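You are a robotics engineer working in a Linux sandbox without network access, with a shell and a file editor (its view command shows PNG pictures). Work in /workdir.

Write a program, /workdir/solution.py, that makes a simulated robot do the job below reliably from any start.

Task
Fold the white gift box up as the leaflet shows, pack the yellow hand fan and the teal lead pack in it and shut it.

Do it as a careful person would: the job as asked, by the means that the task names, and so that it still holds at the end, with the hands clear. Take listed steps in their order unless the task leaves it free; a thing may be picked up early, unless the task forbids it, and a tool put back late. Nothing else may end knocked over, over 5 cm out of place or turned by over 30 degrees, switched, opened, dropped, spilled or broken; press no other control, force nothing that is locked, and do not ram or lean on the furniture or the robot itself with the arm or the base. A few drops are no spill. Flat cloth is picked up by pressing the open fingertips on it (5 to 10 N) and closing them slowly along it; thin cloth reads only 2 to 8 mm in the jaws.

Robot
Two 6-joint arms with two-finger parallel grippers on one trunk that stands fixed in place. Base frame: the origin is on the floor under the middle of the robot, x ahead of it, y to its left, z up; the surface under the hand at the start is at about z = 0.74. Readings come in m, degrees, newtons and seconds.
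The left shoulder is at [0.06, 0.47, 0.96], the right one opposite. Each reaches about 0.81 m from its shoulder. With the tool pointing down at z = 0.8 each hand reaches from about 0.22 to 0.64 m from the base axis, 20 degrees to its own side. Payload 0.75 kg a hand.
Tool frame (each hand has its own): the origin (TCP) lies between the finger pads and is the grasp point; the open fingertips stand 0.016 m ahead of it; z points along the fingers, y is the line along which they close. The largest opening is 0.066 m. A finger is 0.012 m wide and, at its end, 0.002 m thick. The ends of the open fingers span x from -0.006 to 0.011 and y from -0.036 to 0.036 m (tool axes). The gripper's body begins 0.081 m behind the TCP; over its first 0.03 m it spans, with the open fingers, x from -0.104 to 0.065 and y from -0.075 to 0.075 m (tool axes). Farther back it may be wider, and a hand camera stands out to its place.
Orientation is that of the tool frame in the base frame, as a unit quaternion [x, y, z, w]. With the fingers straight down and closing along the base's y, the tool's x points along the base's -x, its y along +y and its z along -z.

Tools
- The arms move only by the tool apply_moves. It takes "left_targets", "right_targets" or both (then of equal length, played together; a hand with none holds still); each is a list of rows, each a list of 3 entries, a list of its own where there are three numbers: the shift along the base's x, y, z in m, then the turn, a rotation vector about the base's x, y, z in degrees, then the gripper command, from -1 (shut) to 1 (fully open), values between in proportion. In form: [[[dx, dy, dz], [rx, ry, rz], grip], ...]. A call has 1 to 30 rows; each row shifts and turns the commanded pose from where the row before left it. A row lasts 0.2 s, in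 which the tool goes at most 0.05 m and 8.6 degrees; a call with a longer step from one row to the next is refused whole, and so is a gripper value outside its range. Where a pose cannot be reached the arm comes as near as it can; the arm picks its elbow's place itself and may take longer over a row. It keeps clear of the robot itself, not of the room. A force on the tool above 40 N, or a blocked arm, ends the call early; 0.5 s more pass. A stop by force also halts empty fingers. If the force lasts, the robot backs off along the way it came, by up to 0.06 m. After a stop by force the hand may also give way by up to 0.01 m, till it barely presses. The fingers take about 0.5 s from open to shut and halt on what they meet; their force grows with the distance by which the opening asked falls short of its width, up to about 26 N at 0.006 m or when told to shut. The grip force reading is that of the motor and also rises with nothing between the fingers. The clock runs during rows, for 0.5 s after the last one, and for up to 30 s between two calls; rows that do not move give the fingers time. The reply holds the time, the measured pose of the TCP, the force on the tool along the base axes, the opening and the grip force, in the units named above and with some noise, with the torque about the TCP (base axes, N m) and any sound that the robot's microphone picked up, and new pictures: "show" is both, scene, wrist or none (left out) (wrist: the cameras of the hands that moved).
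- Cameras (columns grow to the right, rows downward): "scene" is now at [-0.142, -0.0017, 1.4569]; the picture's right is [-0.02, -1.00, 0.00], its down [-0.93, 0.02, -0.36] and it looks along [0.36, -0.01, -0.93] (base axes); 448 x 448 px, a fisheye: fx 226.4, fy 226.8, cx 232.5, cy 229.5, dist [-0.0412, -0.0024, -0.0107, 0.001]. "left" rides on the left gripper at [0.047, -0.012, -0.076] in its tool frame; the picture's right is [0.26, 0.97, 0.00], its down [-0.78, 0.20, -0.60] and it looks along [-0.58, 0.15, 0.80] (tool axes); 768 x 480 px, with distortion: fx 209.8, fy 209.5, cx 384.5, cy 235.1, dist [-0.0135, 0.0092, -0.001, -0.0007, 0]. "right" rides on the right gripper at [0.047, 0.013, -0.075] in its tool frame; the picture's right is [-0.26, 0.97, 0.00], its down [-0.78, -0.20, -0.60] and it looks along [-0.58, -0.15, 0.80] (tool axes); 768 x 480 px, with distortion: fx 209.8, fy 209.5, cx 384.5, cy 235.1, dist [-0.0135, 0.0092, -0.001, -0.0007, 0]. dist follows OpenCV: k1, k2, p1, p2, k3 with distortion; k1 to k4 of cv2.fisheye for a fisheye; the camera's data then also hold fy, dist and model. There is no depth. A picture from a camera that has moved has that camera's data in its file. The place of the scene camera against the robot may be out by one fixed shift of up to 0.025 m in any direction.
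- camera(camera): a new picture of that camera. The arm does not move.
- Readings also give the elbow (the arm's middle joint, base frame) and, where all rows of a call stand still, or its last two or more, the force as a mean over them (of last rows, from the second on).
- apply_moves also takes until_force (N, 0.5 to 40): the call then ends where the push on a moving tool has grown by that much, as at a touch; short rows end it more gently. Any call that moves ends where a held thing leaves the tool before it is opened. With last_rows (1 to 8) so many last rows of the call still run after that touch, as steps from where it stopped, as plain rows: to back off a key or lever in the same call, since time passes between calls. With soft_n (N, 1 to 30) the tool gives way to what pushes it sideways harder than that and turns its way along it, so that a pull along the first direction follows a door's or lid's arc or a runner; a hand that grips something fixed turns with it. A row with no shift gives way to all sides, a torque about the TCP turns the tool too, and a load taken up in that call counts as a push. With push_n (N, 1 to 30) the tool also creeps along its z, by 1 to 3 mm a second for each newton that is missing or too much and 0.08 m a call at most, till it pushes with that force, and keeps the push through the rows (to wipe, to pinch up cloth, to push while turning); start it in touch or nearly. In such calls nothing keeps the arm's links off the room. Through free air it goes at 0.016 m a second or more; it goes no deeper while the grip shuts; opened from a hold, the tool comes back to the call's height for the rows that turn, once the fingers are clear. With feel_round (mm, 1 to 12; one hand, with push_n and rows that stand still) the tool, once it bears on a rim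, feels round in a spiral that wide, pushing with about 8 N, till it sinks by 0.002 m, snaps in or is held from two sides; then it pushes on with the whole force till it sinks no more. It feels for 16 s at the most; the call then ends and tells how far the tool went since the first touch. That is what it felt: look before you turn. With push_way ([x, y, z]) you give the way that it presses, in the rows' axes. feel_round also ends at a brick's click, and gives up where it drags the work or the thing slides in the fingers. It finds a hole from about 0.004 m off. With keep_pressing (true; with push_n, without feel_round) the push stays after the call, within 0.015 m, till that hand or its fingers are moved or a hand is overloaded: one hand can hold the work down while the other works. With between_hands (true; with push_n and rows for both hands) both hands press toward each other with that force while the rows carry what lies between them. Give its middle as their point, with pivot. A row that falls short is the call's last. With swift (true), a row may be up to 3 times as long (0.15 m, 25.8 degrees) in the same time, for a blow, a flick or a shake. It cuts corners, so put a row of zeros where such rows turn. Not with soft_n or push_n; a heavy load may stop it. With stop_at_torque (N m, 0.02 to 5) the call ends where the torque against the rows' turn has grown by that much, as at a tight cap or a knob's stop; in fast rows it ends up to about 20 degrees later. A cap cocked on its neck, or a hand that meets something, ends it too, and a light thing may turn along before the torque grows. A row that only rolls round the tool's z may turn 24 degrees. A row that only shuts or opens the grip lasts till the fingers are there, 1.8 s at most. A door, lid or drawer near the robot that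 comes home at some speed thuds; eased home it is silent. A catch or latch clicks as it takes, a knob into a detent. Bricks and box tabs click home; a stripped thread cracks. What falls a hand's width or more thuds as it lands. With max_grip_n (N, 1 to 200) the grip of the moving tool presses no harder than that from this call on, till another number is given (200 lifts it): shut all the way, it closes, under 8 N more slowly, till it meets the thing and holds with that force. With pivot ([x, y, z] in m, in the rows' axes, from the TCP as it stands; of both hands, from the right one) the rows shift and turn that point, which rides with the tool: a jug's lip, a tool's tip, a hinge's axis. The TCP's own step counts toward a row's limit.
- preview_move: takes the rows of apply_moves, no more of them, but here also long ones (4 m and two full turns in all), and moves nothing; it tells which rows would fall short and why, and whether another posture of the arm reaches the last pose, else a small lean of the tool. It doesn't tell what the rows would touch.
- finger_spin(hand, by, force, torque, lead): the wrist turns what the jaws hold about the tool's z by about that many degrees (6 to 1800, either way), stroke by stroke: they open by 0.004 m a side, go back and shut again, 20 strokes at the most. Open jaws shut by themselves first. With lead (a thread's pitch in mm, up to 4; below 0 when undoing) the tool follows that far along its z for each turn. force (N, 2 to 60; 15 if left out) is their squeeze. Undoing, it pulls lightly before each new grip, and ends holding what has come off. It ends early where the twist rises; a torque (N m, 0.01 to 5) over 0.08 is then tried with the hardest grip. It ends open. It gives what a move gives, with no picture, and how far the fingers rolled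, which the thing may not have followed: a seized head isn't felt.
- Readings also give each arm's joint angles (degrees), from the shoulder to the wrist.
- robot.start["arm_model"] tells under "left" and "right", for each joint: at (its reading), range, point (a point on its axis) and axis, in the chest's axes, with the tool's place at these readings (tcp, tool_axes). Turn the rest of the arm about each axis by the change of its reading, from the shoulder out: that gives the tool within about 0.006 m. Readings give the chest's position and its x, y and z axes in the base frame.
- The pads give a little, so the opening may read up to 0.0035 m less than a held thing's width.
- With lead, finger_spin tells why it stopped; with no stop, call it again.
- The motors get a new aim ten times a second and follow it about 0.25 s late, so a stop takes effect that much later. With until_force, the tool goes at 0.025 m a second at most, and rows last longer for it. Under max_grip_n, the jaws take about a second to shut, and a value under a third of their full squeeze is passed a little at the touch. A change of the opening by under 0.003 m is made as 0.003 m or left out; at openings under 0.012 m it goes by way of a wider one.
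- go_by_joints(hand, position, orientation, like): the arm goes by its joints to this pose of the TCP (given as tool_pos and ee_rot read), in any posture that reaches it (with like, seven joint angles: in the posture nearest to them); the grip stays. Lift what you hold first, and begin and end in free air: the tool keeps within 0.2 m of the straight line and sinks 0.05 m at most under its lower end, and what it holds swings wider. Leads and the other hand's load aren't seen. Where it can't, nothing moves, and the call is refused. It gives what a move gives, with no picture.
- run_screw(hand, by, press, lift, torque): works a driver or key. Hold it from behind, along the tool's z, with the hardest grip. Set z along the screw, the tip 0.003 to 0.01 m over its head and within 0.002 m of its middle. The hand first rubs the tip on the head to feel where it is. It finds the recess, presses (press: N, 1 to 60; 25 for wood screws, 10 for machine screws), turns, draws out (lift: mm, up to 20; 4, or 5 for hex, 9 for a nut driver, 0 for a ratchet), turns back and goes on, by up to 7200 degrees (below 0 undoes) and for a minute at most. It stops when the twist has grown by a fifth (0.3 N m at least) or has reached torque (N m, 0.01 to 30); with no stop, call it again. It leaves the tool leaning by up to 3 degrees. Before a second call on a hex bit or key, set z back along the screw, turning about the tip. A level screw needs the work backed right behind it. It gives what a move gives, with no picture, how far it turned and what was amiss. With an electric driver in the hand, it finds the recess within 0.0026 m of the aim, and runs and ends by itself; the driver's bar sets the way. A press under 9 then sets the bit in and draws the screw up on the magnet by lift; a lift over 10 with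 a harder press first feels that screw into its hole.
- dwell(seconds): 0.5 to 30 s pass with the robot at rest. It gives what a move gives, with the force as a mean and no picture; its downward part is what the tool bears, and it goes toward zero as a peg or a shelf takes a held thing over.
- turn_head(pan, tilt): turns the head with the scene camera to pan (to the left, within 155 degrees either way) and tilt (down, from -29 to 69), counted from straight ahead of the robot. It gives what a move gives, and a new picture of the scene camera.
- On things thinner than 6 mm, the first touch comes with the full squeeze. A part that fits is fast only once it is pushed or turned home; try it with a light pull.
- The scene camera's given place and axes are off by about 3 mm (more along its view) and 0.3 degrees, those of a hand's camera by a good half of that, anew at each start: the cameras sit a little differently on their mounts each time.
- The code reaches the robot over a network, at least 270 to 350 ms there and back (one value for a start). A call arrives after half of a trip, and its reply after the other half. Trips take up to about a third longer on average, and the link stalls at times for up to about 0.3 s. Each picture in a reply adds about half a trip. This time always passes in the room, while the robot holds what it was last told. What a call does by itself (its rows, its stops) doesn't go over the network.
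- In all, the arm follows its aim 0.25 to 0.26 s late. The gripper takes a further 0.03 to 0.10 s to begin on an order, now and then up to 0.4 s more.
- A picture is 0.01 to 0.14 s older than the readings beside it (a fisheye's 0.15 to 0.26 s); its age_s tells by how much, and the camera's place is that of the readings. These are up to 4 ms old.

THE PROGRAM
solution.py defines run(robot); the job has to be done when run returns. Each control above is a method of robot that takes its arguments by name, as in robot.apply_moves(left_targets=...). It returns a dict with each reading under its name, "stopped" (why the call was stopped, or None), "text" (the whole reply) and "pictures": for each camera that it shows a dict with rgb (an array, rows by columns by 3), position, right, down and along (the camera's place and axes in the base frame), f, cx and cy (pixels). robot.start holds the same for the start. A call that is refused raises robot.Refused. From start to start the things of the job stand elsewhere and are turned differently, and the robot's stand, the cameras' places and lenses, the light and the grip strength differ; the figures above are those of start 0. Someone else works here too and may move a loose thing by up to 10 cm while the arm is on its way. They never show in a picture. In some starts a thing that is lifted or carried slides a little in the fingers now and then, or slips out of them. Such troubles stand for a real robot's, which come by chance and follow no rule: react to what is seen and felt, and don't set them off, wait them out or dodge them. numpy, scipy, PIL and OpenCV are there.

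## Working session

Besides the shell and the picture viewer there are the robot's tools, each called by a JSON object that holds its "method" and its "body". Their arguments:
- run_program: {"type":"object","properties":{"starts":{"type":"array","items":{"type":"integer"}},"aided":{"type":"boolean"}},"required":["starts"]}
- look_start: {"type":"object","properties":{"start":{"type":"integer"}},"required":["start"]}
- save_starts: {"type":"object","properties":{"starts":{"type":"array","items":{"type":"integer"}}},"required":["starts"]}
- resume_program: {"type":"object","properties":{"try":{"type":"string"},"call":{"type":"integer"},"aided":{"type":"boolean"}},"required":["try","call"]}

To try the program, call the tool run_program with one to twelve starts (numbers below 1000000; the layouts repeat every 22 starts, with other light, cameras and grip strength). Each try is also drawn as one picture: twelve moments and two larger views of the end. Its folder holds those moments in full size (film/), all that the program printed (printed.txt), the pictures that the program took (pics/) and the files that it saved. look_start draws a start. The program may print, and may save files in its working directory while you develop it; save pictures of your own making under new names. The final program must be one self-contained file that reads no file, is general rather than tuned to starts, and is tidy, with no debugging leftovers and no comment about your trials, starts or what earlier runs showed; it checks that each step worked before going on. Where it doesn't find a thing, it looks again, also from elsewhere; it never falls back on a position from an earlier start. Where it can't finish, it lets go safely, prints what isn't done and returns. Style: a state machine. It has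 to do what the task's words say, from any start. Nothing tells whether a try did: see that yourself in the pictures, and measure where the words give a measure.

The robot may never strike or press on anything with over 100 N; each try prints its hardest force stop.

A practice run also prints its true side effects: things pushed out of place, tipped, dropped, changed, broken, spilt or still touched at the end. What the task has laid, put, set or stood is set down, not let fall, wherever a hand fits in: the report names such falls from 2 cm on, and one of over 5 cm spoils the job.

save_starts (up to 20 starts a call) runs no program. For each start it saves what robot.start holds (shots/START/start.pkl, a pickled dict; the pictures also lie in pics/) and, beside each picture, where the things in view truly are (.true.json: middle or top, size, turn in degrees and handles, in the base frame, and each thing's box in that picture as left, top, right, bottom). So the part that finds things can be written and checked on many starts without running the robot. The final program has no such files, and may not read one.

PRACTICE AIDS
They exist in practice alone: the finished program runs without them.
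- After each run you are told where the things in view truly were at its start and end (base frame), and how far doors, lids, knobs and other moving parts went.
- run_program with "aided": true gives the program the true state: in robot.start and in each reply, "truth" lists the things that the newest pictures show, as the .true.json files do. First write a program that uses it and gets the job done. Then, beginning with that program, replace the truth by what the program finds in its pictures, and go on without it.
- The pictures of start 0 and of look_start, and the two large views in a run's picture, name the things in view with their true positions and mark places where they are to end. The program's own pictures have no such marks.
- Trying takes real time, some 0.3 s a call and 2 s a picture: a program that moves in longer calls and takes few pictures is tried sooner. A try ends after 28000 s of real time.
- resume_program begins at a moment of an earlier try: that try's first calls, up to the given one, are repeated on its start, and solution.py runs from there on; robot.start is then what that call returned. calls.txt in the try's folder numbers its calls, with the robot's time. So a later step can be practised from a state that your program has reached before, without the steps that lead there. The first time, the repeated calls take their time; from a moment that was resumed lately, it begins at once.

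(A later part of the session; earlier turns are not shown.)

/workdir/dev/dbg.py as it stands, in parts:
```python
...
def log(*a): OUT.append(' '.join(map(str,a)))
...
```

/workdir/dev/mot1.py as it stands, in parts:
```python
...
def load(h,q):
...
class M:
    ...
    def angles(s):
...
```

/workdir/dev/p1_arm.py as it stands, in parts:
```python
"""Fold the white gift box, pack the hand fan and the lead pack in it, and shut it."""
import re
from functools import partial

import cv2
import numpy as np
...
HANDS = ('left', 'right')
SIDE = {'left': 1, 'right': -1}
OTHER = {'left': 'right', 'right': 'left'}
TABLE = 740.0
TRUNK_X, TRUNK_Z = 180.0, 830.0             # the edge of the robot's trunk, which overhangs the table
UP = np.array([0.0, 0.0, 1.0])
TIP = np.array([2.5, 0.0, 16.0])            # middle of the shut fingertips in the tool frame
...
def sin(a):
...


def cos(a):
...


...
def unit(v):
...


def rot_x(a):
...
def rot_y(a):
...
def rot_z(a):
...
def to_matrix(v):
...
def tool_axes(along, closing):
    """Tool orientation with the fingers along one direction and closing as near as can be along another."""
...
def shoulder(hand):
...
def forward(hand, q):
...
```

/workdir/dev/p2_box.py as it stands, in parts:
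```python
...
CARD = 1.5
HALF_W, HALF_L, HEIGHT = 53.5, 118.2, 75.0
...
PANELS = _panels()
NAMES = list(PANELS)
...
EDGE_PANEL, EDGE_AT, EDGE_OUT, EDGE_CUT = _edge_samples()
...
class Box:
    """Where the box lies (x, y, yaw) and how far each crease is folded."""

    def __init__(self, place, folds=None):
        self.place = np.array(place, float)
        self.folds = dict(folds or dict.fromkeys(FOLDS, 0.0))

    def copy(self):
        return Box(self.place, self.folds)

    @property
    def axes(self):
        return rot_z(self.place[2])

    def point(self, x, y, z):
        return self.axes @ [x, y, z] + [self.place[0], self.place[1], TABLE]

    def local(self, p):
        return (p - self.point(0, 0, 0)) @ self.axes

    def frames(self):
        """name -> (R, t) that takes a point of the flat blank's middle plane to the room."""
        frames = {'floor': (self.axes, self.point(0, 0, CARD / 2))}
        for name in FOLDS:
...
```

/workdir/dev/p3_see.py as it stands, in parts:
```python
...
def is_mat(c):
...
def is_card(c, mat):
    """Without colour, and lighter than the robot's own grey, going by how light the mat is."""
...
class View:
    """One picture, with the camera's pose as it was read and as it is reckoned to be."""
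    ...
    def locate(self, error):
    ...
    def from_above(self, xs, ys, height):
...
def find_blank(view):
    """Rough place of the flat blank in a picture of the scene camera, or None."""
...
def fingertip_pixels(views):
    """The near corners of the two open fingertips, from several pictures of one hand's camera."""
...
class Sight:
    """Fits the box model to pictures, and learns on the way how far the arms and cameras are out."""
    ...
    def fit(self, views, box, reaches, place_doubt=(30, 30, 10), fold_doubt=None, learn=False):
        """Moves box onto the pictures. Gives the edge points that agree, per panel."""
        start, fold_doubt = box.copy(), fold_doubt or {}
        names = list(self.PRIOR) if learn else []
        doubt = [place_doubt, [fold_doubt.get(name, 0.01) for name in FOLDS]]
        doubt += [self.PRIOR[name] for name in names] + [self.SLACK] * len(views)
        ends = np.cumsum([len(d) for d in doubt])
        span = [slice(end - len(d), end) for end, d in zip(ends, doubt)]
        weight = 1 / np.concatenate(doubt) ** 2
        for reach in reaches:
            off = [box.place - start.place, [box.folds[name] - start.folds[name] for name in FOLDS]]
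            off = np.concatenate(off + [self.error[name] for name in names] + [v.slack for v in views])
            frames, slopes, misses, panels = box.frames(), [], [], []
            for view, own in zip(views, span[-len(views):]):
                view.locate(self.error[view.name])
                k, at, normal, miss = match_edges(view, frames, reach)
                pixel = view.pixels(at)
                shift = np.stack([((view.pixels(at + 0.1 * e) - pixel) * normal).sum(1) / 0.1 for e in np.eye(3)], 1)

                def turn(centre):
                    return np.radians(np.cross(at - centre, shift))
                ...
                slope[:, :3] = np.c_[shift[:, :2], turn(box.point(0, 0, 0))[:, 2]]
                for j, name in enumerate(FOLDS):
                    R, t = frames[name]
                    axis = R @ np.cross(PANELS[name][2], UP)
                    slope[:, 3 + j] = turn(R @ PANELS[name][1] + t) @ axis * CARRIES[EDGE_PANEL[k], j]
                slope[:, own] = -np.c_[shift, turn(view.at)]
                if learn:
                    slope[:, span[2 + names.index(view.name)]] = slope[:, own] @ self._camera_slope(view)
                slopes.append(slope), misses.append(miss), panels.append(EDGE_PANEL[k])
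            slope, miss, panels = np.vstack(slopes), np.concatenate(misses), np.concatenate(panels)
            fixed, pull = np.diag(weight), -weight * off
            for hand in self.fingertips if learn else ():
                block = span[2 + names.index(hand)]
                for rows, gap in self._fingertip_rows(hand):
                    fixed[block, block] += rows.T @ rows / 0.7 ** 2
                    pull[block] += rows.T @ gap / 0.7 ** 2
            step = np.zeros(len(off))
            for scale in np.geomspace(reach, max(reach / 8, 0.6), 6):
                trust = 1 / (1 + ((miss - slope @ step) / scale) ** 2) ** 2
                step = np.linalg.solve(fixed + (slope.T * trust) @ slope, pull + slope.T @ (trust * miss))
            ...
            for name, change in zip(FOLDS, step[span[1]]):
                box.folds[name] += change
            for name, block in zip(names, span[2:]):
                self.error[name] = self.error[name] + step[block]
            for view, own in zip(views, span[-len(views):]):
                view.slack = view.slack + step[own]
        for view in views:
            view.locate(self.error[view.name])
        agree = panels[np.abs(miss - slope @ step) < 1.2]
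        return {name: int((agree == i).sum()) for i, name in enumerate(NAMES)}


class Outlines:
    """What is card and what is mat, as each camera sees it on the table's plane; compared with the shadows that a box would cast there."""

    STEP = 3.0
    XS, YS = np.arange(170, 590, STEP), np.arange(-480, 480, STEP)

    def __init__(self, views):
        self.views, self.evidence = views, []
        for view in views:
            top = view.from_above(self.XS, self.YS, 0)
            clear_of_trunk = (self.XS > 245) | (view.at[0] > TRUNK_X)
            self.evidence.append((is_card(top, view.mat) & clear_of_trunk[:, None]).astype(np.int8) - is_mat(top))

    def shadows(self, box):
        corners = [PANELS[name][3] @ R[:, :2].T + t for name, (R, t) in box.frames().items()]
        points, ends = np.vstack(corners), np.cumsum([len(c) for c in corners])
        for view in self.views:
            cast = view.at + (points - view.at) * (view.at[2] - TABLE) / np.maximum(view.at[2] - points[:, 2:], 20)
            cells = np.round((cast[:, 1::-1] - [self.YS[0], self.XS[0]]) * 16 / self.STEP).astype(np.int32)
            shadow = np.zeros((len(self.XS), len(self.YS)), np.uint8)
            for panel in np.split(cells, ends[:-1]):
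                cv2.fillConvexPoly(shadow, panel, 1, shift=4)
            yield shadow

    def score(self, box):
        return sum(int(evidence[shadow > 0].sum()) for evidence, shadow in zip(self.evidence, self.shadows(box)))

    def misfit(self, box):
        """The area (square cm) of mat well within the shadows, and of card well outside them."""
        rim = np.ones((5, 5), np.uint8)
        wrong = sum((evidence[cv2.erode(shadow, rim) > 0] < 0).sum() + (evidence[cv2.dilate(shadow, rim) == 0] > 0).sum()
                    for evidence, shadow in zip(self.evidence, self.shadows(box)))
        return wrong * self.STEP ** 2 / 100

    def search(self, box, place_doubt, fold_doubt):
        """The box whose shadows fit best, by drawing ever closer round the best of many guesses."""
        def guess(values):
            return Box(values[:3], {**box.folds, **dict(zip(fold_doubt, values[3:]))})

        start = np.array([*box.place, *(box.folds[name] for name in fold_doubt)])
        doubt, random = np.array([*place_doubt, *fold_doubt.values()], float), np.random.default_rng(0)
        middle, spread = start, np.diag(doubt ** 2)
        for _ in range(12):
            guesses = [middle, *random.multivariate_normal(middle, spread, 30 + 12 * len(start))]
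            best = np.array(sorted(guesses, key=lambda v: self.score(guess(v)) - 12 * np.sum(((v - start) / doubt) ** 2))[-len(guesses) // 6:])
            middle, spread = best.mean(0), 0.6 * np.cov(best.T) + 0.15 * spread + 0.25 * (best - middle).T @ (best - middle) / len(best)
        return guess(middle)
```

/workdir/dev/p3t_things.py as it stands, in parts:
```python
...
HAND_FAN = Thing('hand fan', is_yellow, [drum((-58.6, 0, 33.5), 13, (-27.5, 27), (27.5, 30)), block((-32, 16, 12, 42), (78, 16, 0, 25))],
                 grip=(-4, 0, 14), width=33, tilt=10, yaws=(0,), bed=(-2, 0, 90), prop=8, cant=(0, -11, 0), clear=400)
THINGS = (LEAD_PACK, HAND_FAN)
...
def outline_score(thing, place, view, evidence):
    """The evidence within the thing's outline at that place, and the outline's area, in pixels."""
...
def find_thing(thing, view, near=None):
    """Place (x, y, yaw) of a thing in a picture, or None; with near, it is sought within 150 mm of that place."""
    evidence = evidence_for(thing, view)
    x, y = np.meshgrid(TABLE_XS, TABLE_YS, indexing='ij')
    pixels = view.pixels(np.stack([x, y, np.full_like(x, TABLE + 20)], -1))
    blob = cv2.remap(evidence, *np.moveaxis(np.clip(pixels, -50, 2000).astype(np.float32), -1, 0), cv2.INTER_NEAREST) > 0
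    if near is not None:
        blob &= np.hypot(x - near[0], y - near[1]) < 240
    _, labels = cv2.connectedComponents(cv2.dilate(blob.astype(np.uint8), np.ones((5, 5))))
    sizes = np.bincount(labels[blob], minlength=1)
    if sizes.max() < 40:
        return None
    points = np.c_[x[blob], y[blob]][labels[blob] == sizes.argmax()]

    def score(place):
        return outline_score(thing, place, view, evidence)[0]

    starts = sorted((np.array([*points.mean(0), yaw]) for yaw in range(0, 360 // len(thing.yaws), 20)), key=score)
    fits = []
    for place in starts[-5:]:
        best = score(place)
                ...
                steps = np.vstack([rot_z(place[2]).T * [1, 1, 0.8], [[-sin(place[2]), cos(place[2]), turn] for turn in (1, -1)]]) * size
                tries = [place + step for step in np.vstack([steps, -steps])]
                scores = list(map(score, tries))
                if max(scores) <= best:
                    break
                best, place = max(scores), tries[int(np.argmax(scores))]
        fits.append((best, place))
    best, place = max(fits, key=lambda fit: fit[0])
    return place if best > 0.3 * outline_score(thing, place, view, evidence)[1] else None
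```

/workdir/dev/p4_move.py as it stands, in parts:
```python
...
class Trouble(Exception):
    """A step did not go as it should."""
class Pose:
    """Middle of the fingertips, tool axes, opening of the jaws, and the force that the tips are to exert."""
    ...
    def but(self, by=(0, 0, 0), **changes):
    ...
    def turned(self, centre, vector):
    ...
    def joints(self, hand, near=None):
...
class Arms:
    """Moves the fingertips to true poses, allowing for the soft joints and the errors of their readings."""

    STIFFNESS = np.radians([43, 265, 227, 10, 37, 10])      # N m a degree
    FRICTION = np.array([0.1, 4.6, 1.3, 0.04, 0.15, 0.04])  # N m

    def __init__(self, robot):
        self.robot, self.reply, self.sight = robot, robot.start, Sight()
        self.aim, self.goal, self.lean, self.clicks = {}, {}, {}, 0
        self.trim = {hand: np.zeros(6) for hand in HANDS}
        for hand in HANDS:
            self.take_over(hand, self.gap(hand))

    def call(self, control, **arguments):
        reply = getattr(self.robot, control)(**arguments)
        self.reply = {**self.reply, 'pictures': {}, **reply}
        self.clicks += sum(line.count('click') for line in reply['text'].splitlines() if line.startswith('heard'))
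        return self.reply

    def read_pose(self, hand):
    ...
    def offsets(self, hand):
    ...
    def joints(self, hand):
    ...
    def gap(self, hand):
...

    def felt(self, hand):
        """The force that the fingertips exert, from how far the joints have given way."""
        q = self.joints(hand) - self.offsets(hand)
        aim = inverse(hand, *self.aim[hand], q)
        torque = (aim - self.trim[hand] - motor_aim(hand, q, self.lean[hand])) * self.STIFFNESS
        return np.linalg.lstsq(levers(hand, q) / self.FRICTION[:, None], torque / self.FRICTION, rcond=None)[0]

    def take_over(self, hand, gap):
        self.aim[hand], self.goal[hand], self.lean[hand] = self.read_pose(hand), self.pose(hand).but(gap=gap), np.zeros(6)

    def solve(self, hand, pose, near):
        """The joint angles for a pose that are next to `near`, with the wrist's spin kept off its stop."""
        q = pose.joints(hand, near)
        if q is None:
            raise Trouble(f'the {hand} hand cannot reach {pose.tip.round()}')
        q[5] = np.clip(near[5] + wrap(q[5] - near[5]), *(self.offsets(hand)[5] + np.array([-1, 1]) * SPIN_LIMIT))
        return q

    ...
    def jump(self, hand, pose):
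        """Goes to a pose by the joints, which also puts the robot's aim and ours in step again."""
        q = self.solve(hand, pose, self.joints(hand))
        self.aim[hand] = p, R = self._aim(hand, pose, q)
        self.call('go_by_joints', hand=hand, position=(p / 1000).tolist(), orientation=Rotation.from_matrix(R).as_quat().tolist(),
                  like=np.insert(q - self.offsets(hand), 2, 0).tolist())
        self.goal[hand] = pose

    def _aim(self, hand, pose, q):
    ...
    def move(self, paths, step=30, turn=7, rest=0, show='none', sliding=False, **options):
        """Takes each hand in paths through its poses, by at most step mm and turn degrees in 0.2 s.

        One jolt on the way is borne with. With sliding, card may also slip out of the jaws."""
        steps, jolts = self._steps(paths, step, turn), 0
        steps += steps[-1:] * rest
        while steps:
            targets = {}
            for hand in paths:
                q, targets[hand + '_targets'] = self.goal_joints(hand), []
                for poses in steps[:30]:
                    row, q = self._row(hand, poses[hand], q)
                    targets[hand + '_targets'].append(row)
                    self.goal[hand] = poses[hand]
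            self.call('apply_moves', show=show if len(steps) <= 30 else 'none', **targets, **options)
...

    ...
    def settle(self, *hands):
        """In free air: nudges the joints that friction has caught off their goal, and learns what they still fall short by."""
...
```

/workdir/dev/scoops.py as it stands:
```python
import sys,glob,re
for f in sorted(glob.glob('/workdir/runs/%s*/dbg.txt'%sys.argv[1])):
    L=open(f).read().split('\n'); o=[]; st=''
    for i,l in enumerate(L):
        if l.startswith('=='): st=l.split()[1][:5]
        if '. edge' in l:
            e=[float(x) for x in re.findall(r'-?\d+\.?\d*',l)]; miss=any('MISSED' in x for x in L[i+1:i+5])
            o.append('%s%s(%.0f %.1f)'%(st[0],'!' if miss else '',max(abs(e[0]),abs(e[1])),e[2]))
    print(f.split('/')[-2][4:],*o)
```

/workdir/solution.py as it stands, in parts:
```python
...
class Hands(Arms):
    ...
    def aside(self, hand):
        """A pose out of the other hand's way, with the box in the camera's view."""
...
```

```bash
cd /workdir/dev; python3 - <<'E'
import re
def sub(f,a,b,n=1):
    s=open(f).read(); assert s.count(a)>=1,(f,a); open(f,'w').write(s.replace(a,b) if n==0 else s.replace(a,b,n))
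sub('p1_arm.py','import re\nfrom functools import partial\n','import re\nfrom collections import Counter\nfrom functools import partial\n')
sub('p2_box.py','''    def copy(self):
        return Box(self.place, self.folds)
''','''    def but(self, folds=None, place=None):
        return Box(self.place if place is None else place, {**self.folds, **(folds or {})})

    def on_the_way(self, place, count):
        """The box at so many even stages of a slide to another place."""
        return [self.but(place=stage) for stage in np.linspace(self.place, place, count)]
''')
sub('p3_see.py','start, fold_doubt = box.copy(), fold_doubt or {}','start, fold_doubt = box.but(), fold_doubt or {}')
sub('p3_see.py','''Gives the edge points that agree, per panel."""''','''Gives the number of edge points that agree."""''')
sub('p3_see.py','frames, slopes, misses, panels = box.frames(), [], [], []','frames, slopes, misses = box.frames(), [], []')
sub('p3_see.py','''                slopes.append(slope), misses.append(miss), panels.append(EDGE_PANEL[k])
            slope, miss, panels = np.vstack(slopes), np.concatenate(misses), np.concatenate(panels)
''','''                slopes.append(slope)
                misses.append(miss)
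            slope, miss = np.vstack(slopes), np.concatenate(misses)
''')
sub('p3_see.py','''        agree = panels[np.abs(miss - slope @ step) < 1.2]
        return {name: int((agree == i).sum()) for i, name in enumerate(NAMES)}
''','''        return int((np.abs(miss - slope @ step) < 1.2).sum())
''')
s=open('p3_see.py').read(); i=s.index('class Outlines')
s=s[:i]+'''class Outlines:
    """Card and mat as each camera sees them on the table's plane, to compare with the shadows that a box casts there."""

    STEP = 3.0
    XS, YS = np.arange(170, 590, STEP), np.arange(-480, 480, STEP)

    def __init__(self, views):
        self.views, self.evidence = views, []
        for view in views:
            top = view.from_above(self.XS, self.YS, 0)
            clear_of_trunk = (self.XS > 245) | (view.at[0] > TRUNK_X)
            self.evidence.append((is_card(top, view.mat) & clear_of_trunk[:, None]).astype(np.int8) - is_mat(top))

    def score(self, box):
        """Card less mat within the shadows; corners under the table count against the box."""
        corners = [PANELS[name][3] @ R[:, :2].T + t for name, (R, t) in box.frames().items()]
        points, ends = np.vstack(corners), np.cumsum([len(c) for c in corners])
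        score = -2 * np.maximum(TABLE - 3 - points[:, 2], 0).sum()
        for view, evidence in zip(self.views, self.evidence):
            cast = view.at + (points - view.at) * (view.at[2] - TABLE) / np.maximum(view.at[2] - points[:, 2:], 20)
            cells = np.round((cast[:, 1::-1] - [self.YS[0], self.XS[0]]) * 16 / self.STEP).astype(np.int32)
            shadow = np.zeros(evidence.shape, np.uint8)
            for panel in np.split(cells, ends[:-1]):
                cv2.fillConvexPoly(shadow, panel, 1, shift=4)
            score += evidence[shadow > 0].sum()
        return score

    def search(self, box, folds):
        """The box moved, and with these folds changed, to fit best: by drawing ever closer round the best guesses."""
        def guess(values):
            return box.but(dict(zip(folds, values[3:])), values[:3])

        def merit(values):
            return self.score(guess(values)) - 12 * np.sum(((values - start) / doubt) ** 2)

        start = np.array([*box.place, *(box.folds[name] for name in folds)])
        doubt, random = np.array([45.0, 45.0, 14.0] + [25.0] * len(folds)), np.random.default_rng(0)
        middle, spread = start, np.diag(doubt ** 2)
        for _ in range(12):
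            guesses = sorted([middle, *random.multivariate_normal(middle, spread, 30 + 12 * len(start))], key=merit)
            best = np.array(guesses[-len(guesses) // 6:])
            spread = 0.85 * np.cov(best.T) + 0.15 * spread
            middle = best.mean(0)
        return guess(middle)

'''
open('p3_see.py','w').write(s)

# arms
sub('p4_move.py','''        reply = getattr(self.robot, control)(**arguments)
''','''        try:
            reply = getattr(self.robot, control)(**arguments)
        except self.robot.Refused as refusal:
            raise Trouble(f'{control} was refused: {refusal}') from refusal
''')
s=open('p4_move.py').read(); i=s.index('    def felt('); j=s.index('    def take_over(')
s=s[:i]+s[j:]
s=s.replace('''    FRICTION = np.array([0.1, 4.6, 1.3, 0.04, 0.15, 0.04])  # N m
''','').replace('''np.radians([43, 265, 227, 10, 37, 10])      # N m a degree''','''np.radians([43, 265, 227, 10, 37, 10])      # of the joints, in N m a degree''')
s=s.replace('''        self.aim, self.goal, self.lean, self.clicks = {}, {}, {}, 0
        self.trim = {hand: np.zeros(6) for hand in HANDS}
        for hand in HANDS:
            self.take_over(hand, self.gap(hand))
''','''        self.aim = {hand: self.read_pose(hand) for hand in HANDS}
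        self.goal = {hand: self.pose(hand) for hand in HANDS}
        self.lean = {hand: np.zeros(6) for hand in HANDS}
        self.trim = {hand: np.zeros(6) for hand in HANDS}
        self.clicks = 0
''')
i=s.index('    def take_over('); j=s.index('    def solve(')
s=s[:i]+s[j:]
s=s.replace('''        self.aim[hand] = p, R = self._aim(hand, pose, q)
        self.call('go_by_joints', hand=hand, position=(p / 1000).tolist(), orientation=Rotation.from_matrix(R).as_quat().tolist(),
                  like=np.insert(q - self.offsets(hand), 2, 0).tolist())
        self.goal[hand] = pose
''','''        p, R = self._aim(hand, pose, q)
        self.call('go_by_joints', hand=hand, position=(p / 1000).tolist(), orientation=Rotation.from_matrix(R).as_quat().tolist(),
                  like=np.insert(q - self.offsets(hand), 2, 0).tolist())
        self.aim[hand], self.goal[hand] = (p, R), pose
''')
s=s.replace('''        steps += steps[-1:] * rest
        while steps:''','''        if any(pose.joints(hand) is None for poses in steps for hand, pose in poses.items()):
            raise Trouble('a pose is out of reach')
        steps += steps[-1:] * rest
        while steps:''')
open('p4_move.py','w').write(s)
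E
cat > p5_hands.py <<'E'

# ---------------------------------------------------------------- working at the box
# Places and directions are given in the box's frame for the left hand, and mirrored for the right.

X, Y = np.array([1.0, 0.0, 0.0]), np.array([0.0, 1.0, 0.0])
OPEN = 66.0
CAMERAS = ('scene',) + HANDS


def lean(inward=0, ahead=0):
    """The way the fingers point: down, but turned toward the other hand and toward the lid."""
    return rot_x(-inward) @ rot_y(-ahead) @ -UP


def arc(hinge, out, angle, radius):
    """The point at that radius on a panel that lay along `out` and has been folded up by angle."""
    return hinge + (out * cos(angle) + UP * sin(angle)) * radius


def lookout(hand, x, y, height, spin=45, inward=0, ahead=0):
    """A pose in the base frame from which a hand's camera looks at the table."""
    s = SIDE[hand]
    return Pose([x, y, TABLE + height], rot_x(-s * inward) @ rot_y(-ahead) @ rot_z(-s * spin) @ tool_axes(-UP, Y), OPEN)


def stretched(hand, pose):
    q = pose.joints(hand)
    return q is None or q[2] < 34 or q[1] > 66


def within_reach(hand, pose, least=0, about=None):
    """The pose with the hand leaning back toward the shoulder as far as the arm needs, if need be about one axis only."""
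    axis = unit(np.cross(UP, shoulder(hand) - pose.tip))
    axis = axis if about is None else about * np.sign(about @ axis)
    poses = [pose.but(axes=to_matrix(axis * angle) @ pose.axes) for angle in range(least, 36)]
    return next((near for near in poses if not stretched(hand, near)), poses[-1])


class Hands(Arms):
    """Poses, small moves and looks at the box."""

    def __init__(self, robot):
        super().__init__(robot)
        self.box = None         # the box as it was last seen or felt
        self.plan = None        # the box as the step in hand is to leave it
        self.latched = set()    # folds that no longer move
        self.headroom = 120.0

    def mirror(self, hand):
        return self.box.axes * [1, SIDE[hand], 1]

    def local(self, hand, point):
        return self.box.local(point) * [1, SIDE[hand], 1]

    def at(self, hand, point, along=-UP, closing=Y, gap=0, finger=0, force=(0, 0, 0), frame=None):
        """A pose with the point between the fingertips, or at the one on the side `finger` (1 or -1) of closing."""
        R, origin = frame or (self.box.axes, self.box.point(0, 0, 0))
        M = R * [1, SIDE[hand], 1]
        axes = tool_axes(M @ along, M @ closing * SIDE[hand])
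        return Pose(origin + M @ point - axes[:, 1] * SIDE[hand] * finger * gap / 2, axes, gap, self.mirror(hand) @ force)

    def overhead(self, hand, pose):
        """The pose raised over everything on the table, and drawn in as far as the arm needs."""
        pose = pose.but(tip=[*pose.tip[:2], max(pose.tip[2], TABLE + self.headroom)], force=(0, 0, 0))
        nearer = (pose.but(unit(shoulder(hand) - pose.tip) * [mm, mm, 0]) for mm in range(0, 300, 8))
        return next((near for near in nearer if not stretched(hand, near)), pose)

    def travel(self, goals):
        """Takes each hand up, across by its joints, and down to its goal."""
        paths = {}
        for hand, goal in goals.items():
            ends = [self.overhead(hand, pose) for pose in (self.goal[hand], goal)]
            a, b = (pose.joints(hand) for pose in ends)
            if a is None or b is None:
                raise Trouble('a pose is out of reach')
            across = [forward(hand, q) for q in np.linspace(a, b, 5)[1:]]
            paths[hand] = [ends[0], *(self.overhead(hand, Pose(p + R @ TIP, R, goal.gap)) for p, R in across), goal]
        self.move(paths, step=45, turn=8.3)
        self.settle(*goals)

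    def go_aside(self, *hands):
        """Takes hands out of each other's way, to where their cameras see the box."""
        x, y, _ = self.box.place
        self.travel({hand: self.at(hand, [10, 200, self.headroom + 20], lean(10), Y - 0.15 * X, OPEN,
                                   frame=(np.eye(3), np.array([x, y if y * SIDE[hand] > 0 else 0, TABLE]))) for hand in hands})

    def hold(self, hand, pose, brace=(0, 0, 0)):
        """Presses the box on the table with the shut fingertips; brace is a side force against the other hand's."""
        self.travel({hand: pose.but(8 * UP)})
        self.move({hand: [pose, pose.but(force=-13 * UP), pose.but(force=self.mirror(hand) @ brace - 13 * UP)]}, step=4)

    def pin(self, hand, pose, brace=(0, 0, 0)):
        """Holds the box down, and has the other hand's camera make sure that it is still where it was."""
        place = self.box.place.copy()
        self.hold(hand, pose, brace)
        self.inspect([OTHER[hand]])
        if np.linalg.norm(self.box.place - place) > 15:
            raise Trouble('the box has moved')

    def let_go(self, hand):
        """Lifts a hand that holds the box down and takes it aside."""
        pose = self.pose(hand).but(gap=self.goal[hand].gap)
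        self.move({hand: [pose, pose.but(15 * UP), self.overhead(hand, pose)]})
        self.go_aside(hand)

    def pinches(self, hand):
        return self.gap(hand) > 0.4

    def check_pinch(self, hand, what):
        if not self.pinches(hand):
            raise Trouble(f'the {what} is not in the {hand} jaws')

    def scoop(self, hand, hinge, out, length, tilt=8, depth=24, firm=1.0):
        """Lifts a flat panel by its edge with the pad of one open finger, and pinches it upright.

        Gives a maker of poses for that finger on the panel's arc. A try that slips leaves the edge a
        little raised, which gives the next one a better purchase."""
        def finger(angle, radius, push=0, down=0, gap=OPEN, tilt=tilt):
            force = -arc(0, out, angle, push * firm) - down * UP
            pose = self.at(hand, arc(centre, out, angle, radius), -arc(0, out, 90 - tilt, 1), out, gap, 1, force)
            return within_reach(hand, pose, about=pose.axes[:, 1])

        for _ in range(5):
            centre = np.array([*hinge, 0.0])
            self.travel({hand: finger(0, length + 3.5).but(8 * UP)})
            self.move({hand: [finger(0, length + 3.5), finger(0, length + 3.5, down=2.5), finger(0, length, 4, 2)]}, step=4, rest=2)
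            pose = self.pose(hand)
            touch = self.local(hand, pose.tip + pose.axes[:, 1] * SIDE[hand] * OPEN / 2) - centre
            centre = centre + touch @ UP * UP + np.clip(touch @ out - length, -2, 2) * out
            self.move({hand: [finger(0, length, 3.5, 1)] + [finger(angle, length, 3) for angle in (0, 3, 15, 27, 39, 51, 63)]})
            self.move({hand: [finger(72, length - 4), finger(80, length - 24), finger(83, length - depth, gap=26)]}, step=10, rest=1)
            self.move({hand: finger(87, length - depth, gap=0, tilt=3)}, step=10, rest=3)
            if self.pinches(hand):
                return finger
            firm = min(firm + 0.05, 1)
        raise Trouble(f'the {hand} hand could not lift a panel off the table')

    def fit(self, views, box, place_doubt=(20, 20, 8), folds=None):
        """Fits a box's place and these folds, or else all that stand loose, to the edges in the pictures."""
        folds = folds or {name: 9 for name, angle in box.folds.items() if abs(angle) > 5 and name not in self.latched}
        return self.sight.fit(views, box, (25, 15, 8, 4, 3), place_doubt, folds)

    def look(self, cameras, **doubts):
        """Brings the box up to date where it can have changed only a little."""
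        self.fit([self.view(camera) for camera in cameras], self.box, **doubts)

    def inspect(self, cameras, folds=(), trust=250):
        """Finds the box anew. It is taken to be as planned, unless a wide search over its place and these folds beats that by trust."""
        views = [self.view(camera) for camera in cameras]
        outlines = Outlines(views)
        rivals = [self.plan.but()] + [outlines.search(box, folds) for box in dict.fromkeys((self.plan, self.box))]
        merits = [self.fit(views, box) + outlines.score(box) for box in rivals]
        merits[0] += trust
        self.box = self.plan = rivals[int(np.argmax(merits))]

    def confirm(self, *folds):
        """Looks at the box from both sides, and makes sure that these folds have come out as planned."""
        plan = self.plan
        self.go_aside(*HANDS)
        self.inspect(HANDS, folds)
        for name in folds:
            if abs(self.box.folds[name] - plan.folds[name]) > 22:
                raise Trouble(f'the {name} fold stands at {self.box.folds[name]:.0f} degrees, not {plan.folds[name]:.0f}')

E
cat > p6_job.py <<'E'

# ---------------------------------------------------------------- folding

SIDE_HINGE = np.array([0, HALF_L, CARD / 2])
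PRESS = CARD + 1.5                      # height of fingertips that rest on the flat card
TWIST = {'back': 157, 'front': 133}     # how far the ears of each wall are turned in
MIDDLE = np.array([290.0, 0, 0])        # where both hands reach the flat blank
WORK = np.array([398.0, 0, 0])          # where the front wall clears the robot's trunk


def ears_of(wall, angle):
    return {f'{hand} {wall} ear': angle for hand in HANDS}


class Folding(Hands):
    """Creases spring back by two fifths and more, so each is folded well past the angle that it is to keep."""

    def __init__(self, robot):
        super().__init__(robot)
        self.near, self.far = HANDS     # the hands that take the first and the second wing
        self.creased = set()            # the sides whose tops have been creased

    def find_box(self):
        for pan, tilt in ((0, 62), (0, 68), (20, 55), (-20, 55)):
            self.call('turn_head', pan=pan, tilt=tilt)
            for camera in CAMERAS:
                box = find_blank(self.view(camera))
                if box:
                    return box
        raise Trouble('the flat box is nowhere to be seen')

    def survey(self):
        """Finds the flat blank, and learns from its edges how far the arms and cameras are out."""
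        self.sight = Sight()
        self.box = self.plan = None
        for hand, s in SIDE.items():
            self.jump(hand, lookout(hand, 330, 330 * s, 220))
        box = self.find_box()
        views, middle = [self.view('scene')], np.clip(box.place[1], -60, 60)
        for x, y, *rest in ((330, 200, 160, 80), (420, 130, 140, 40, 35, 20), (380, 130, 120, 0, 10, -10), (310, 130, 110, 50, 30)):
            self.move({hand: lookout(hand, x, middle + s * y, *rest) for hand, s in SIDE.items()}, rest=1, show='wrist')
            views += [self.view(hand) for hand in HANDS]
        for hand in HANDS:
            own = [view for view in views if view.name == hand]
            self.sight.fingertips[hand] = (own[0], fingertip_pixels(own))
        agreeing = self.sight.fit(views, box, (40, 30, 20, 12, 6, 3, 3), learn=True)
        self.goal = {hand: self.pose(hand).but(gap=OPEN) for hand in HANDS}
        if agreeing < 600:
            raise Trouble('the pictures of the flat box do not agree')
        self.box = self.plan = box
        self.near, self.far = sorted(HANDS, key=lambda hand: np.linalg.norm(self.wing_grip(hand, box).tip - shoulder(hand)))

    # The wings of the lid, which also serve as handles

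    def hold_blank(self, hand):
        """Holds the flat blank down by its back wall, as near to the middle as the arm reaches."""
        poses = [within_reach(hand, self.at(hand, [x, y, PRESS]), 26) for x, y in ((70, 30), (70, 65), (70, 100), (20, 100))]
        self.pin(hand, next((pose for pose in poses if not stretched(hand, pose)), poses[-1]))

    def crease_wing(self, hand):
        """Scoops a wing off the table and irons it onto the lid, so that it stands up by itself."""
        self.go_aside(hand)
        self.hold_blank(OTHER[hand])
        self.plan = self.box.but({hand + ' wing': 88})
        finger = self.scoop(hand, (190, 110), Y, 65.5)
        over = [finger(angle, 42, gap=36) for angle in (100, 120, 140, 158)]
        self.move({hand: [finger(88, 42, gap=30), *over, finger(172, 42, down=3, gap=36)]}, step=12, rest=1)
        self.move({hand: [finger(*at, gap=50) for at in ((150, 46), (125, 62), (105, 85), (85, 105))]}, step=20, rest=2)

    def wing_grip(self, hand, box, gap=0, out=0, force=(0, 0, 0)):
        along = -X * sin(6) - Y * cos(6)
        return self.at(hand, [181, 135, 0] - along * out, along, -UP, gap, 0, force, box.frames()[hand + ' wing'])

    def take_wing(self, hand):
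        """Pinches a wing from above, after creasing it if it does not stand up yet."""
        if self.box.folds[hand + ' wing'] < 55:
            self.crease_wing(hand)
        self.travel({hand: self.wing_grip(hand, self.plan, 50, 55)})
        self.move({hand: [self.wing_grip(hand, self.plan, gap) for gap in (50, 0)]}, step=15, rest=3)
        self.check_pinch(hand, 'wing')
        self.box = self.plan

    def carry(self, hand, place):
        """Slides the box to a place by the wing that is in the jaws, sets it flat and lets go."""
        self.plan = self.box.but(place=place)
        self.move({hand: [self.wing_grip(hand, box) for box in self.box.on_the_way(place, 5)]}, step=10, turn=3, rest=1)
        self.check_pinch(hand, 'wing')
        back, lid = self.box.folds['back'], self.box.folds['lid']
        flat = self.plan.but({'back': back + 4, 'lid': lid - 4} if back > 45 else {})
        self.move({hand: self.wing_grip(hand, flat)}, step=10, rest=1)
        self.move({hand: [self.wing_grip(hand, flat, 40, out) for out in (0, 45)]}, step=15)
        self.box = self.plan

    def centre_blank(self):
        self.take_wing(self.near)
        self.let_go(self.far)
        self.carry(self.near, MIDDLE)
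        self.inspect([self.far])

    # The long walls and their ears

    def crease_back_wall(self):
        """Folds the back wall over the floor by a wing, with the lid kept level, and presses the crease."""
        hand, other = self.far, self.near

        def grip(back, lid, wing, bend=0, press=0):
            """With the back wall and the lid at these angles to the table."""
            box = self.box.but({'back': back, 'lid': lid - back, hand + ' wing': wing})
            return self.wing_grip(hand, box, force=arc(0, X, back + 90, bend) - arc(0, X, back, press))

        def presser(back, lid):
            return self.at(other, arc(arc(np.array([HALF_W, 70, CARD + 2]), X, back, HEIGHT), X, lid, 12), lean(14))

        self.plan = self.box.but({'back': 82, 'lid': -79, hand + ' wing': 88, **ears_of('back', -25)})
        self.hold(other, self.at(other, [-6, 25, PRESS], lean(14)))
        for stage in ((20, 20, 70, 1), (45, 42, 45, 1), (65, 45, 35, 1.5), (45, 5, 35), (45, -5, 40),
                      (70, 0, 50, 2, 2), (92, 5, 60, 2.5, 2), (106, 10, 70, 2.5, 2)):
            self.move({hand: grip(*stage)}, step=8, turn=4, rest=1)
            self.check_pinch(hand, 'wing')
        self.move({other: [self.pose(other).but(gap=0), presser(150, 26).but(95 * UP)]})
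        self.move({hand: [grip(130, 18, 80, 2, 1), grip(150, 26, 88, 2.5)]}, step=8, turn=4)
        self.check_pinch(hand, 'wing')
        self.move({other: presser(150, 26).but(4 * UP)}, rest=1)
        for down in (6, 12, 18):
            self.move({hand: grip(164, 31, 88, 1), other: presser(164, 31).but(force=-down * UP)}, step=6, rest=2)
        self.move({hand: grip(155, 28, 88, 2), other: presser(150, 26).but(20 * UP)})
        self.go_aside(other)
        self.move({hand: [grip(145, 22, 88, 1.8), grip(120, 12, 88, 1), grip(88, 3, 88)]}, step=10, rest=1)
        self.box = self.plan

    def fold_back_wall(self):
        self.take_wing(self.far)
        if self.box.folds['back'] < 62:
            self.crease_back_wall()
        self.headroom = 175.0
        self.carry(self.far, WORK)
        self.confirm('back', 'lid')

    def fold_front_wall(self):
        """Scoops the front wall up, and presses it down onto the floor with the pad of one finger."""
        hand, other = 'right', 'left'

        def pusher(angle, y=76, radius=56, down=0):
            point = arc(np.array([-HALF_W, y, 0]), -X, angle, radius) - arc(0, -X, angle + 90, 2)
            return self.at(hand, point, lean(8, 12), -X, 30, 1, -down * UP)

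        if self.box.folds['front'] > 66:
            return
        self.pin(other, self.at(other, [40, 36, PRESS], lean(10, 2), -X), -2 * X)
        self.plan = self.box.but({'front': 88, **ears_of('front', -32)})
        self.scoop(hand, (-HALF_W, 55), -X, HEIGHT, tilt=5)
        self.move({hand: [pusher(86, 55), *map(pusher, (86, 100, 120, 140, 155)), pusher(166, down=7)]}, step=10, rest=1)
        for down in (12, 18):
            self.move({hand: pusher(166, down=down)}, rest=2)
        self.move({hand: [*map(pusher, (145, 120, 95)), pusher(85, radius=95)]}, step=12)
        self.go_aside(hand)
        self.let_go(other)
        self.confirm('front')

    def ear_grip(self, hand, wall, ear, slant=88, gap=0, out=0, force=(0, 0, 0)):
        """The pose that holds an ear from above, with the ear and its wall at these angles."""
        s, name = 1 if wall == 'back' else -1, f'{hand} {wall} ear'
        frame = self.box.but({wall: slant, name: ear}).frames()[name]
        return self.at(hand, [s * (HALF_W + 49 + out), 149, 0], -s * X * cos(12) - Y * sin(12), -UP * s, gap, 0, force, frame)

    def pinch_ears(self, wall, *hands):
        def grip(hand, gap, out=0):
            return self.ear_grip(hand, wall, self.box.folds[f'{hand} {wall} ear'], self.box.folds[wall], gap, out)

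        self.travel({hand: grip(hand, 36, 45) for hand in hands})
        self.move({hand: [grip(hand, 36), grip(hand, 0)] for hand in hands}, step=12, rest=3)
        for hand in hands:
            self.check_pinch(hand, wall + ' ear')

    def turn_in_ears(self, wall):
        """Pinches both ears of a wall and twists them in, each while the other hand steadies the box."""
        def twist(hand, start, end, count):
            return [self.ear_grip(hand, wall, ear) for ear in np.linspace(start, end, count)[1:]]

        rest = 0.59 * (TWIST[wall] - 12)
        self.pinch_ears(wall, *HANDS)
        self.plan = self.box.but(ears_of(wall, rest))
        self.move({hand: twist(hand, self.box.folds[f'{hand} {wall} ear'], 80, 8) for hand in HANDS}, rest=1)
        for hand in HANDS:
            self.move({hand: twist(hand, 80, TWIST[wall], 5)}, rest=1)
            self.check_pinch(hand, wall + ' ear')
            self.move({hand: twist(hand, TWIST[wall], rest, 4)})
        self.move({hand: [self.ear_grip(hand, wall, rest, gap=22, out=out) for out in (0, 45)] for hand in HANDS}, step=15, rest=1)
        self.confirm(*ears_of(wall, rest))

    def squeeze_front_ears(self):
        """Straddles the front wall and its ears with both hands, and squeezes the ears flat against it."""
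        def jaws(hand, x, y, gap):
            return self.at(hand, [x, y, 48], lean(8), -X, gap, 1)

        self.plan = self.box.but(ears_of('front', 88))
        self.travel({hand: jaws(hand, -64, 158, 38) for hand in HANDS})
        for stages, rest in (((-64, 125, 38), (-58, 98, 32), (-55, 90, 11)), 3), (((-55, 98, 30), (-55, 125, 32), (-58, 150, 38)), 1):
            self.move({hand: [jaws(hand, *stage) for stage in stages] for hand in HANDS}, step=8, rest=rest)
        self.confirm(*ears_of('front', 88))

    # The double side walls

    def side_pose(self, hand, outer, top, inner, radius, gap=0, tool=None, finger=0, off=0, ahead=4, force=(0, 0, 0)):
        """A pose at the inner side wall, with the outer wall, the top strip and the inner wall at these angles to the table."""
        point = arc(arc(arc(SIDE_HINGE, Y, outer, 75.1), Y, top, 4.7), Y, inner, radius) - arc(0, Y, inner + 90, off)
        tool = inner if tool is None else tool
        return self.at(hand, point, X * sin(ahead) - arc(0, Y, tool, 1), -arc(0, Y, tool + 90, 1), gap, finger, force)

    def crease_side(self, hand):
        """Creases the top of a side wall. The inner crease is the weaker one, so the jaws clamp it flat meanwhile."""
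        at = partial(self.side_pose, hand)

        def clamp(*stages):
            return [at(outer, tool, tool, -6) for outer, tool in stages]

        self.scoop(hand, (0, 198), Y, 73.5, tilt=5, depth=64, firm=0.6)
        self.move({hand: [at(*angles, 9) for angles in ((20, 28, 88), (45, 50, 89), (70, 72, 90), (89, 89, 90))]}, step=10, rest=1)
        self.move({hand: [at(89, 89, 90, radius, 14, finger=-1, off=1) for radius in (9, -6)]}, step=6, rest=1)
        self.move({hand: clamp((88, 90))}, rest=3)
        self.move({hand: clamp((65, 92), (40, 96), (20, 100), (7, 104))}, step=8, rest=1)
        self.check_pinch(hand, 'side wall')
        self.move({hand: clamp((25, 104), (42, 107), (58, 114), (42, 106)) + [at(42, 106, 106, -6, 20)]}, step=8, rest=1)
        self.move({hand: at(38, 104, 100, 95, 36)}, step=15, rest=1)
        self.creased.add(hand)

    def square_back_wall(self, hand):
        """Changes from pressing on the floor to holding the back wall upright, and the box down, by an ear."""
        self.let_go(hand)
        self.look([hand])
        self.pinch_ears('back', hand)
        self.move({hand: self.ear_grip(hand, 'back', 86, 88.5, force=-2 * UP)}, step=4, turn=3, rest=1)
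        self.move({hand: self.pose(hand).but(gap=0, force=self.mirror(hand) @ (-1.5 * Y - 13 * UP))}, rest=1)

    def ease_back_wall(self, hand, angle):
        """Takes the weight off the ear that holds the box, and leans the back wall out so that the side's top drops past it."""
        pose = self.pose(hand).but(gap=0, force=-2 * UP)
        self.move({hand: pose.turned(self.box.point(HALF_W, 0, 0), self.box.axes @ Y * angle)}, step=4, rest=1)

    def roll_side(self, hand, first):
        """Raises the outer wall with one finger, and with the other rolls the inner wall over the ears into the box."""
        def lifting(outer, radius=64, tool=35):
            point = arc(SIDE_HINGE, Y, outer, radius) - arc(0, Y, outer + 90, 1)
            return self.at(hand, point, -arc(0, Y, tool, 1), -arc(0, Y, tool + 90, 1), OPEN, 1)

        def rolling(inner, tool, radius, ahead):
            tip = self.local(hand, self.side_pose(hand, 90, 170, inner, radius, off=0.75).tip)
            return self.side_pose(hand, 90, 170, inner, radius, (119 - tip[1]) / sin(tool), tool, -1, 0.75, ahead, -0.5 * Y)

        self.move({hand: [self.side_pose(hand, 30, 81, 95, 105, 40, 60, 0, 25, 0), lifting(22, 140), lifting(12, 115)]}, step=20)
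        self.move({hand: [lifting(17, 72), lifting(42, 66)]}, step=8, rest=1)
        if first:
            self.square_back_wall(OTHER[hand])
        self.move({hand: [lifting(65), lifting(80), lifting(90, tool=40)]}, step=8, rest=1)
        for stage in ((165, 42, 24, 0), (185, 50, 27, 4), (210, 64, 32, 9), (235, 80, 36, 15), (252, 88, 38, 15), (261, 90, 38, 15)):
            self.move({hand: rolling(*stage)}, step=6, turn=4, rest=1, sliding=True)

    def seat_side(self, hand, first):
        """Squeezes the double wall and wipes down along it, till its two tabs click into the floor's slots."""
        def straddle(z, gap, down=0):
            return self.at(hand, [0, 116, z], lean(0, 15), Y, gap, 0, -down * UP)

        for grip, ease in ((14, 3), (18, 2), (18, -2), (22, 3)):
            self.move({hand: straddle(42, 14)}, sliding=True)
            self.move({hand: straddle(42, 0)}, rest=6, sliding=True, max_grip_n=grip)
            if first:
                self.move({hand: straddle(42, 0, 4)}, sliding=True)
                self.ease_back_wall(OTHER[hand], ease)
            self.move({hand: [straddle(42, 0, 12), straddle(28, 0, 12)]}, step=3, rest=1, sliding=True)
            self.move({hand: self.pose(hand).but(gap=15)}, rest=2, sliding=True, max_grip_n=200)
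            if self.clicks >= 2:
                return self.move({hand: straddle(110, 20)}, step=15)
        raise Trouble(f'the {hand} side wall did not click')

    def fold_side(self, hand):
        """The first side needs the back wall held square; after that it squares the box for the second."""
        other, first = OTHER[hand], hand == HANDS[0]
        layers = [f'{hand} {panel}' for panel in ('outer', 'top', 'inner')]
        if layers[0] in self.latched:
            return
        self.pin(other, self.at(other, [0, 45, PRESS], lean(10), -X), -1.5 * Y)
        self.plan = self.box.but(dict.fromkeys(layers, 60))
        if hand not in self.creased:
            self.clicks = 0
            self.crease_side(hand)
        self.roll_side(hand, first)
        self.seat_side(hand, first)
        self.latched.update(layers, ('front', 'back', hand + ' front ear', hand + ' back ear'))
        self.box = self.plan = self.box.but({**dict.fromkeys(self.latched, 90), 'lid': -85})
        if first:
            self.move({other: [self.ear_grip(other, 'back', 86, 90, *at) for at in ((0, 0), (22, 0), (22, 45))]}, step=15)
        else:
            self.move({other: [self.pose(other).but(rise * UP, gap=0) for rise in (0, 15)]})
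        self.confirm()

E
for s in 23 24 25 26 27 30 32 34 35 36 37; do grep "crease_sid<side\|square_bac" ../runs/075_start$s/dbg.txt | awk '{print $2,$5,$6,$7,$8}' | grep -o "^square_bac\|w[0-9.]*" | tr '\n' ' '; echo; done | head -12; python3 scoops.py 075 2>/dev/null | head -30
```

```text
w0.7 w1.0 w1.4 square_bac w0.7 square_bac w0.7 square_bac w0.7 w0.7 w1.4 w1.0 
w0.9 w1.3 w1.1 square_bac w0.9 square_bac w0.9 square_bac w0.9 w0.9 w1.3 w1.1 
w0.8 w1.1 w1.1 square_bac w0.8 square_bac w0.8 square_bac w0.8 w0.8 w1.1 w1.5 
w0.9 w1.2 w1.7 square_bac w0.9 square_bac w0.9 square_bac w0.9 w0.9 w1.4 w1.4 
w0.8 w1.3 w1.5 square_bac w0.8 square_bac w0.8 square_bac w0.8 w0.8 w1.3 w1.4 
w0.8 w1.5 w1.4 square_bac w0.8 square_bac w0.8 square_bac w0.8 w0.8 w1.5 w1.3 
w0.8 w1.4 w1.2 square_bac w0.8 square_bac w0.8 square_bac w0.8 w0.8 w1.2 w1.2 w 
w0.9 w1.3 w1.2 square_bac w0.9 square_bac w0.9 square_bac w0.9 w0.9 w1.2 w1.3 
w0.8 w1.3 w1.0 square_bac w0.8 square_bac w0.8 square_bac w0.8 
w1.1 w1.5 w1.5 square_bac w1.1 square_bac w1.1 square_bac w1.1 w1.1 w1.7 w1.5 
w0.8 w1.6 w1.6 square_bac w0.8 square_bac w0.8 square_bac w1.2 w0.8 w1.6 w1.2 
start22 w!(65 0.9) w(63 0.9) w(65 0.0) f!(72 -0.2) f(70 -0.3) s(74 0.3) s(75 0.5)
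start23 w!(66 -1.0) w!(65 -0.2) w!(60 0.5) w(58 1.2) w!(65 -0.8) w!(64 -0.7) w(63 -0.9) f!(72 -0.0) f(68 -0.2) s!(72 -0.8) s(72 -0.7) s(71 -1.3)
start24 w(65 -0.7) w(65 -1.9) f(75 -1.0) s(72 -0.7) s(71 -1.8)
start25 w!(64 -1.3) w(62 -1.5) w!(64 -0.5) w(62 -0.5) f!(74 -2.8) f(70 -2.8) s!(74 -0.5) s!(71 -0.5) s(71 -0.3) s!(73 -0.7) s(73 -0.8)
start26 w!(66 -1.2) w(65 -1.0) w!(63 0.6) w(61 0.6) f!(74 0.8) f(69 0.8) s(73 -0.7) s(71 0.6)
start27 w!(66 -0.4) w(60 -0.2) w(67 -0.7) f!(75 -0.5) f!(71 -0.6) f(65 -0.5) s(72 -0.4) s(76 -0.1)
start30 w!(65 -1.4) w(61 -1.3) w(65 -0.9) f!(74 -1.0) f(69 -1.2) s(71 -0.7) s(72 -1.4)
start32 w!(66 -0.5) w(61 -0.4) w!(64 -0.3) w(45 -0.3) f(75 -1.1) s(72 -0.3) s(72 -0.4)
start34 w!(63 -1.4) w(30 -1.0) w!(66 0.0) w(62 -0.1) f!(68 -0.2) f!(67 -0.4) f(66 -0.6) s(72 -0.9) s(74 -0.3)
start35 w!(36 -1.1) w!(63 -3.3) w(58 -1.7) w(66 -1.1) f!(74 -2.8) f(70 -2.8) s!(72 -0.3) s(73 -0.5) s!(72 -2.4)
start36 w!(66 0.2) w(50 0.2) w(64 -1.6) f!(74 -1.4) f(71 -1.2) s(73 0.2) s(73 -1.1)
start37 w(65 -1.3) w!(66 -1.2) w(40 -1.3) f!(72 -2.4) f(70 -2.3) s(71 -1.3) s(73 -1.3)
```

```bash
cd /workdir/dev; python3 - <<'E'
def sub(f,a,b,n=1):
    s=open(f).read(); assert s.count(a)>=1,(f,a); open(f,'w').write(s.replace(a,b) if n==0 else s.replace(a,b,n))
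sub('p5_hands.py','''        self.headroom = 120.0

''','''
    @property
    def headroom(self):
        return 175.0 if self.box and self.box.folds['back'] > 45 else 120.0

''')
sub('p6_job.py','''        self.headroom = 175.0
''','')
sub('p6_job.py',"self.box.but({**dict.fromkeys(self.latched, 90), 'lid': -85})","self.box.but(dict.fromkeys(self.latched, 90))")
sub('p3t_things.py','''    """Place (x, y, yaw) of a thing in a picture, or None; with near, it is sought within 150 mm of that place."""''','''    """The share of a thing that a picture shows, and its place (x, y, yaw); with near, it is sought only round that place."""''')
sub('p3t_things.py','''        return None
    points''','''        return 0, None
    points''')
sub('p3t_things.py','''    return place if best > 0.3 * outline_score(thing, place, view, evidence)[1] else None''','''    return best / (outline_score(thing, place, view, evidence)[1] + 1), place''')
sub('p3t_things.py','bed=(-2, 0, 90)','bed=(5, 0, 90)')
E
cat > t11.py <<'E'
exec(open('/workdir/dev/t7.py').read().split("if __name__")[0])
for r in sys.argv[1:]:
    L=pickle.load(open('/workdir/runs/'+r+'/log.pkl','rb')); err=L[-1]['error']
    for l in L:
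        for c in l['r']['pictures']:
            if l['n'] in range(30,200): continue
            v=View(c,l['r']); v.locate(err[c]); o=''
            for t,key in zip(THINGS,('pack','fan')):
                q,p=find_thing(t,v); tr=[x for k,x in l['tt'].items() if key in k][0]
                if p is not None: d=p[:2]-np.array(tr['centre'][:2])*1000-L[-1]['gauge'][:2]; o+=' %s %.2f %s'%(key,q,'ok' if np.abs(d).max()<12 else 'FALSE@%s'%p)
            if o: print(r[-2:],l['n'],l['tag'][:14],c[0],o)
E
timeout 550 python3 t11.py 075_start24 | cut -c1-110
```

```text
24 3 survey<survey s  pack 0.82 ok fan 0.81 ok
24 4 survey<survey l  fan 0.90 ok
24 5 survey<survey r  pack 0.78 ok fan 0.69 FALSE@[ 753. -569.  158.]
24 6 survey<survey r  pack 0.78 ok fan 0.75 ok
24 6 survey<survey l  pack 0.96 ok fan 0.97 FALSE@[ 749. -400.  190.]
24 7 survey<survey r  fan 0.74 ok
24 7 survey<survey l  pack 0.84 ok
24 8 survey<survey r  pack 0.36 ok
24 8 survey<survey l  pack 0.23 FALSE@[ 474. -271.   28.] fan 0.20 ok
24 9 survey<survey r  pack 0.02 FALSE@[166. 141.  90.] fan 0.34 ok
24 9 survey<survey l  pack 0.96 ok fan 0.91 FALSE@[ 726. -382.  200.]
24 11 take<park r  pack 0.73 ok fan 0.15 FALSE@[ 678. -446.  281.]
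24 206 take<pack l  pack 0.04 FALSE@[465. 675. 180.] fan 0.91 ok
24 222 look<look s  pack 0.25 FALSE@[ 316. -590.    2.] fan 0.78 FALSE@[378.  -6.  89.]
24 223 look<look l  pack 0.08 FALSE@[192. -17.  91.] fan 0.80 FALSE@[ 717. -401.  136.]
24 236 look<look s  pack 0.24 FALSE@[274. 665.   0.] fan 0.83 FALSE@[382.  -7.  86.]
24 237 look<look l  pack 0.07 FALSE@[351.  59.  47.] fan 0.51 FALSE@[357. -58.  99.]
24 238 look<look r  pack 0.13 FALSE@[164. 131.  89.] fan 0.70 ok
24 260 look<look l  pack 0.63 FALSE@[374.   7. 182.]
24 261 look<look r  pack 0.32 FALSE@[406. 138.  63.] fan 0.98 FALSE@[ 779. -435.   90.]
24 262 look<look s  pack 0.22 FALSE@[ 317. -592.    2.] fan 0.89 FALSE@[ 776. -543.  253.]
```

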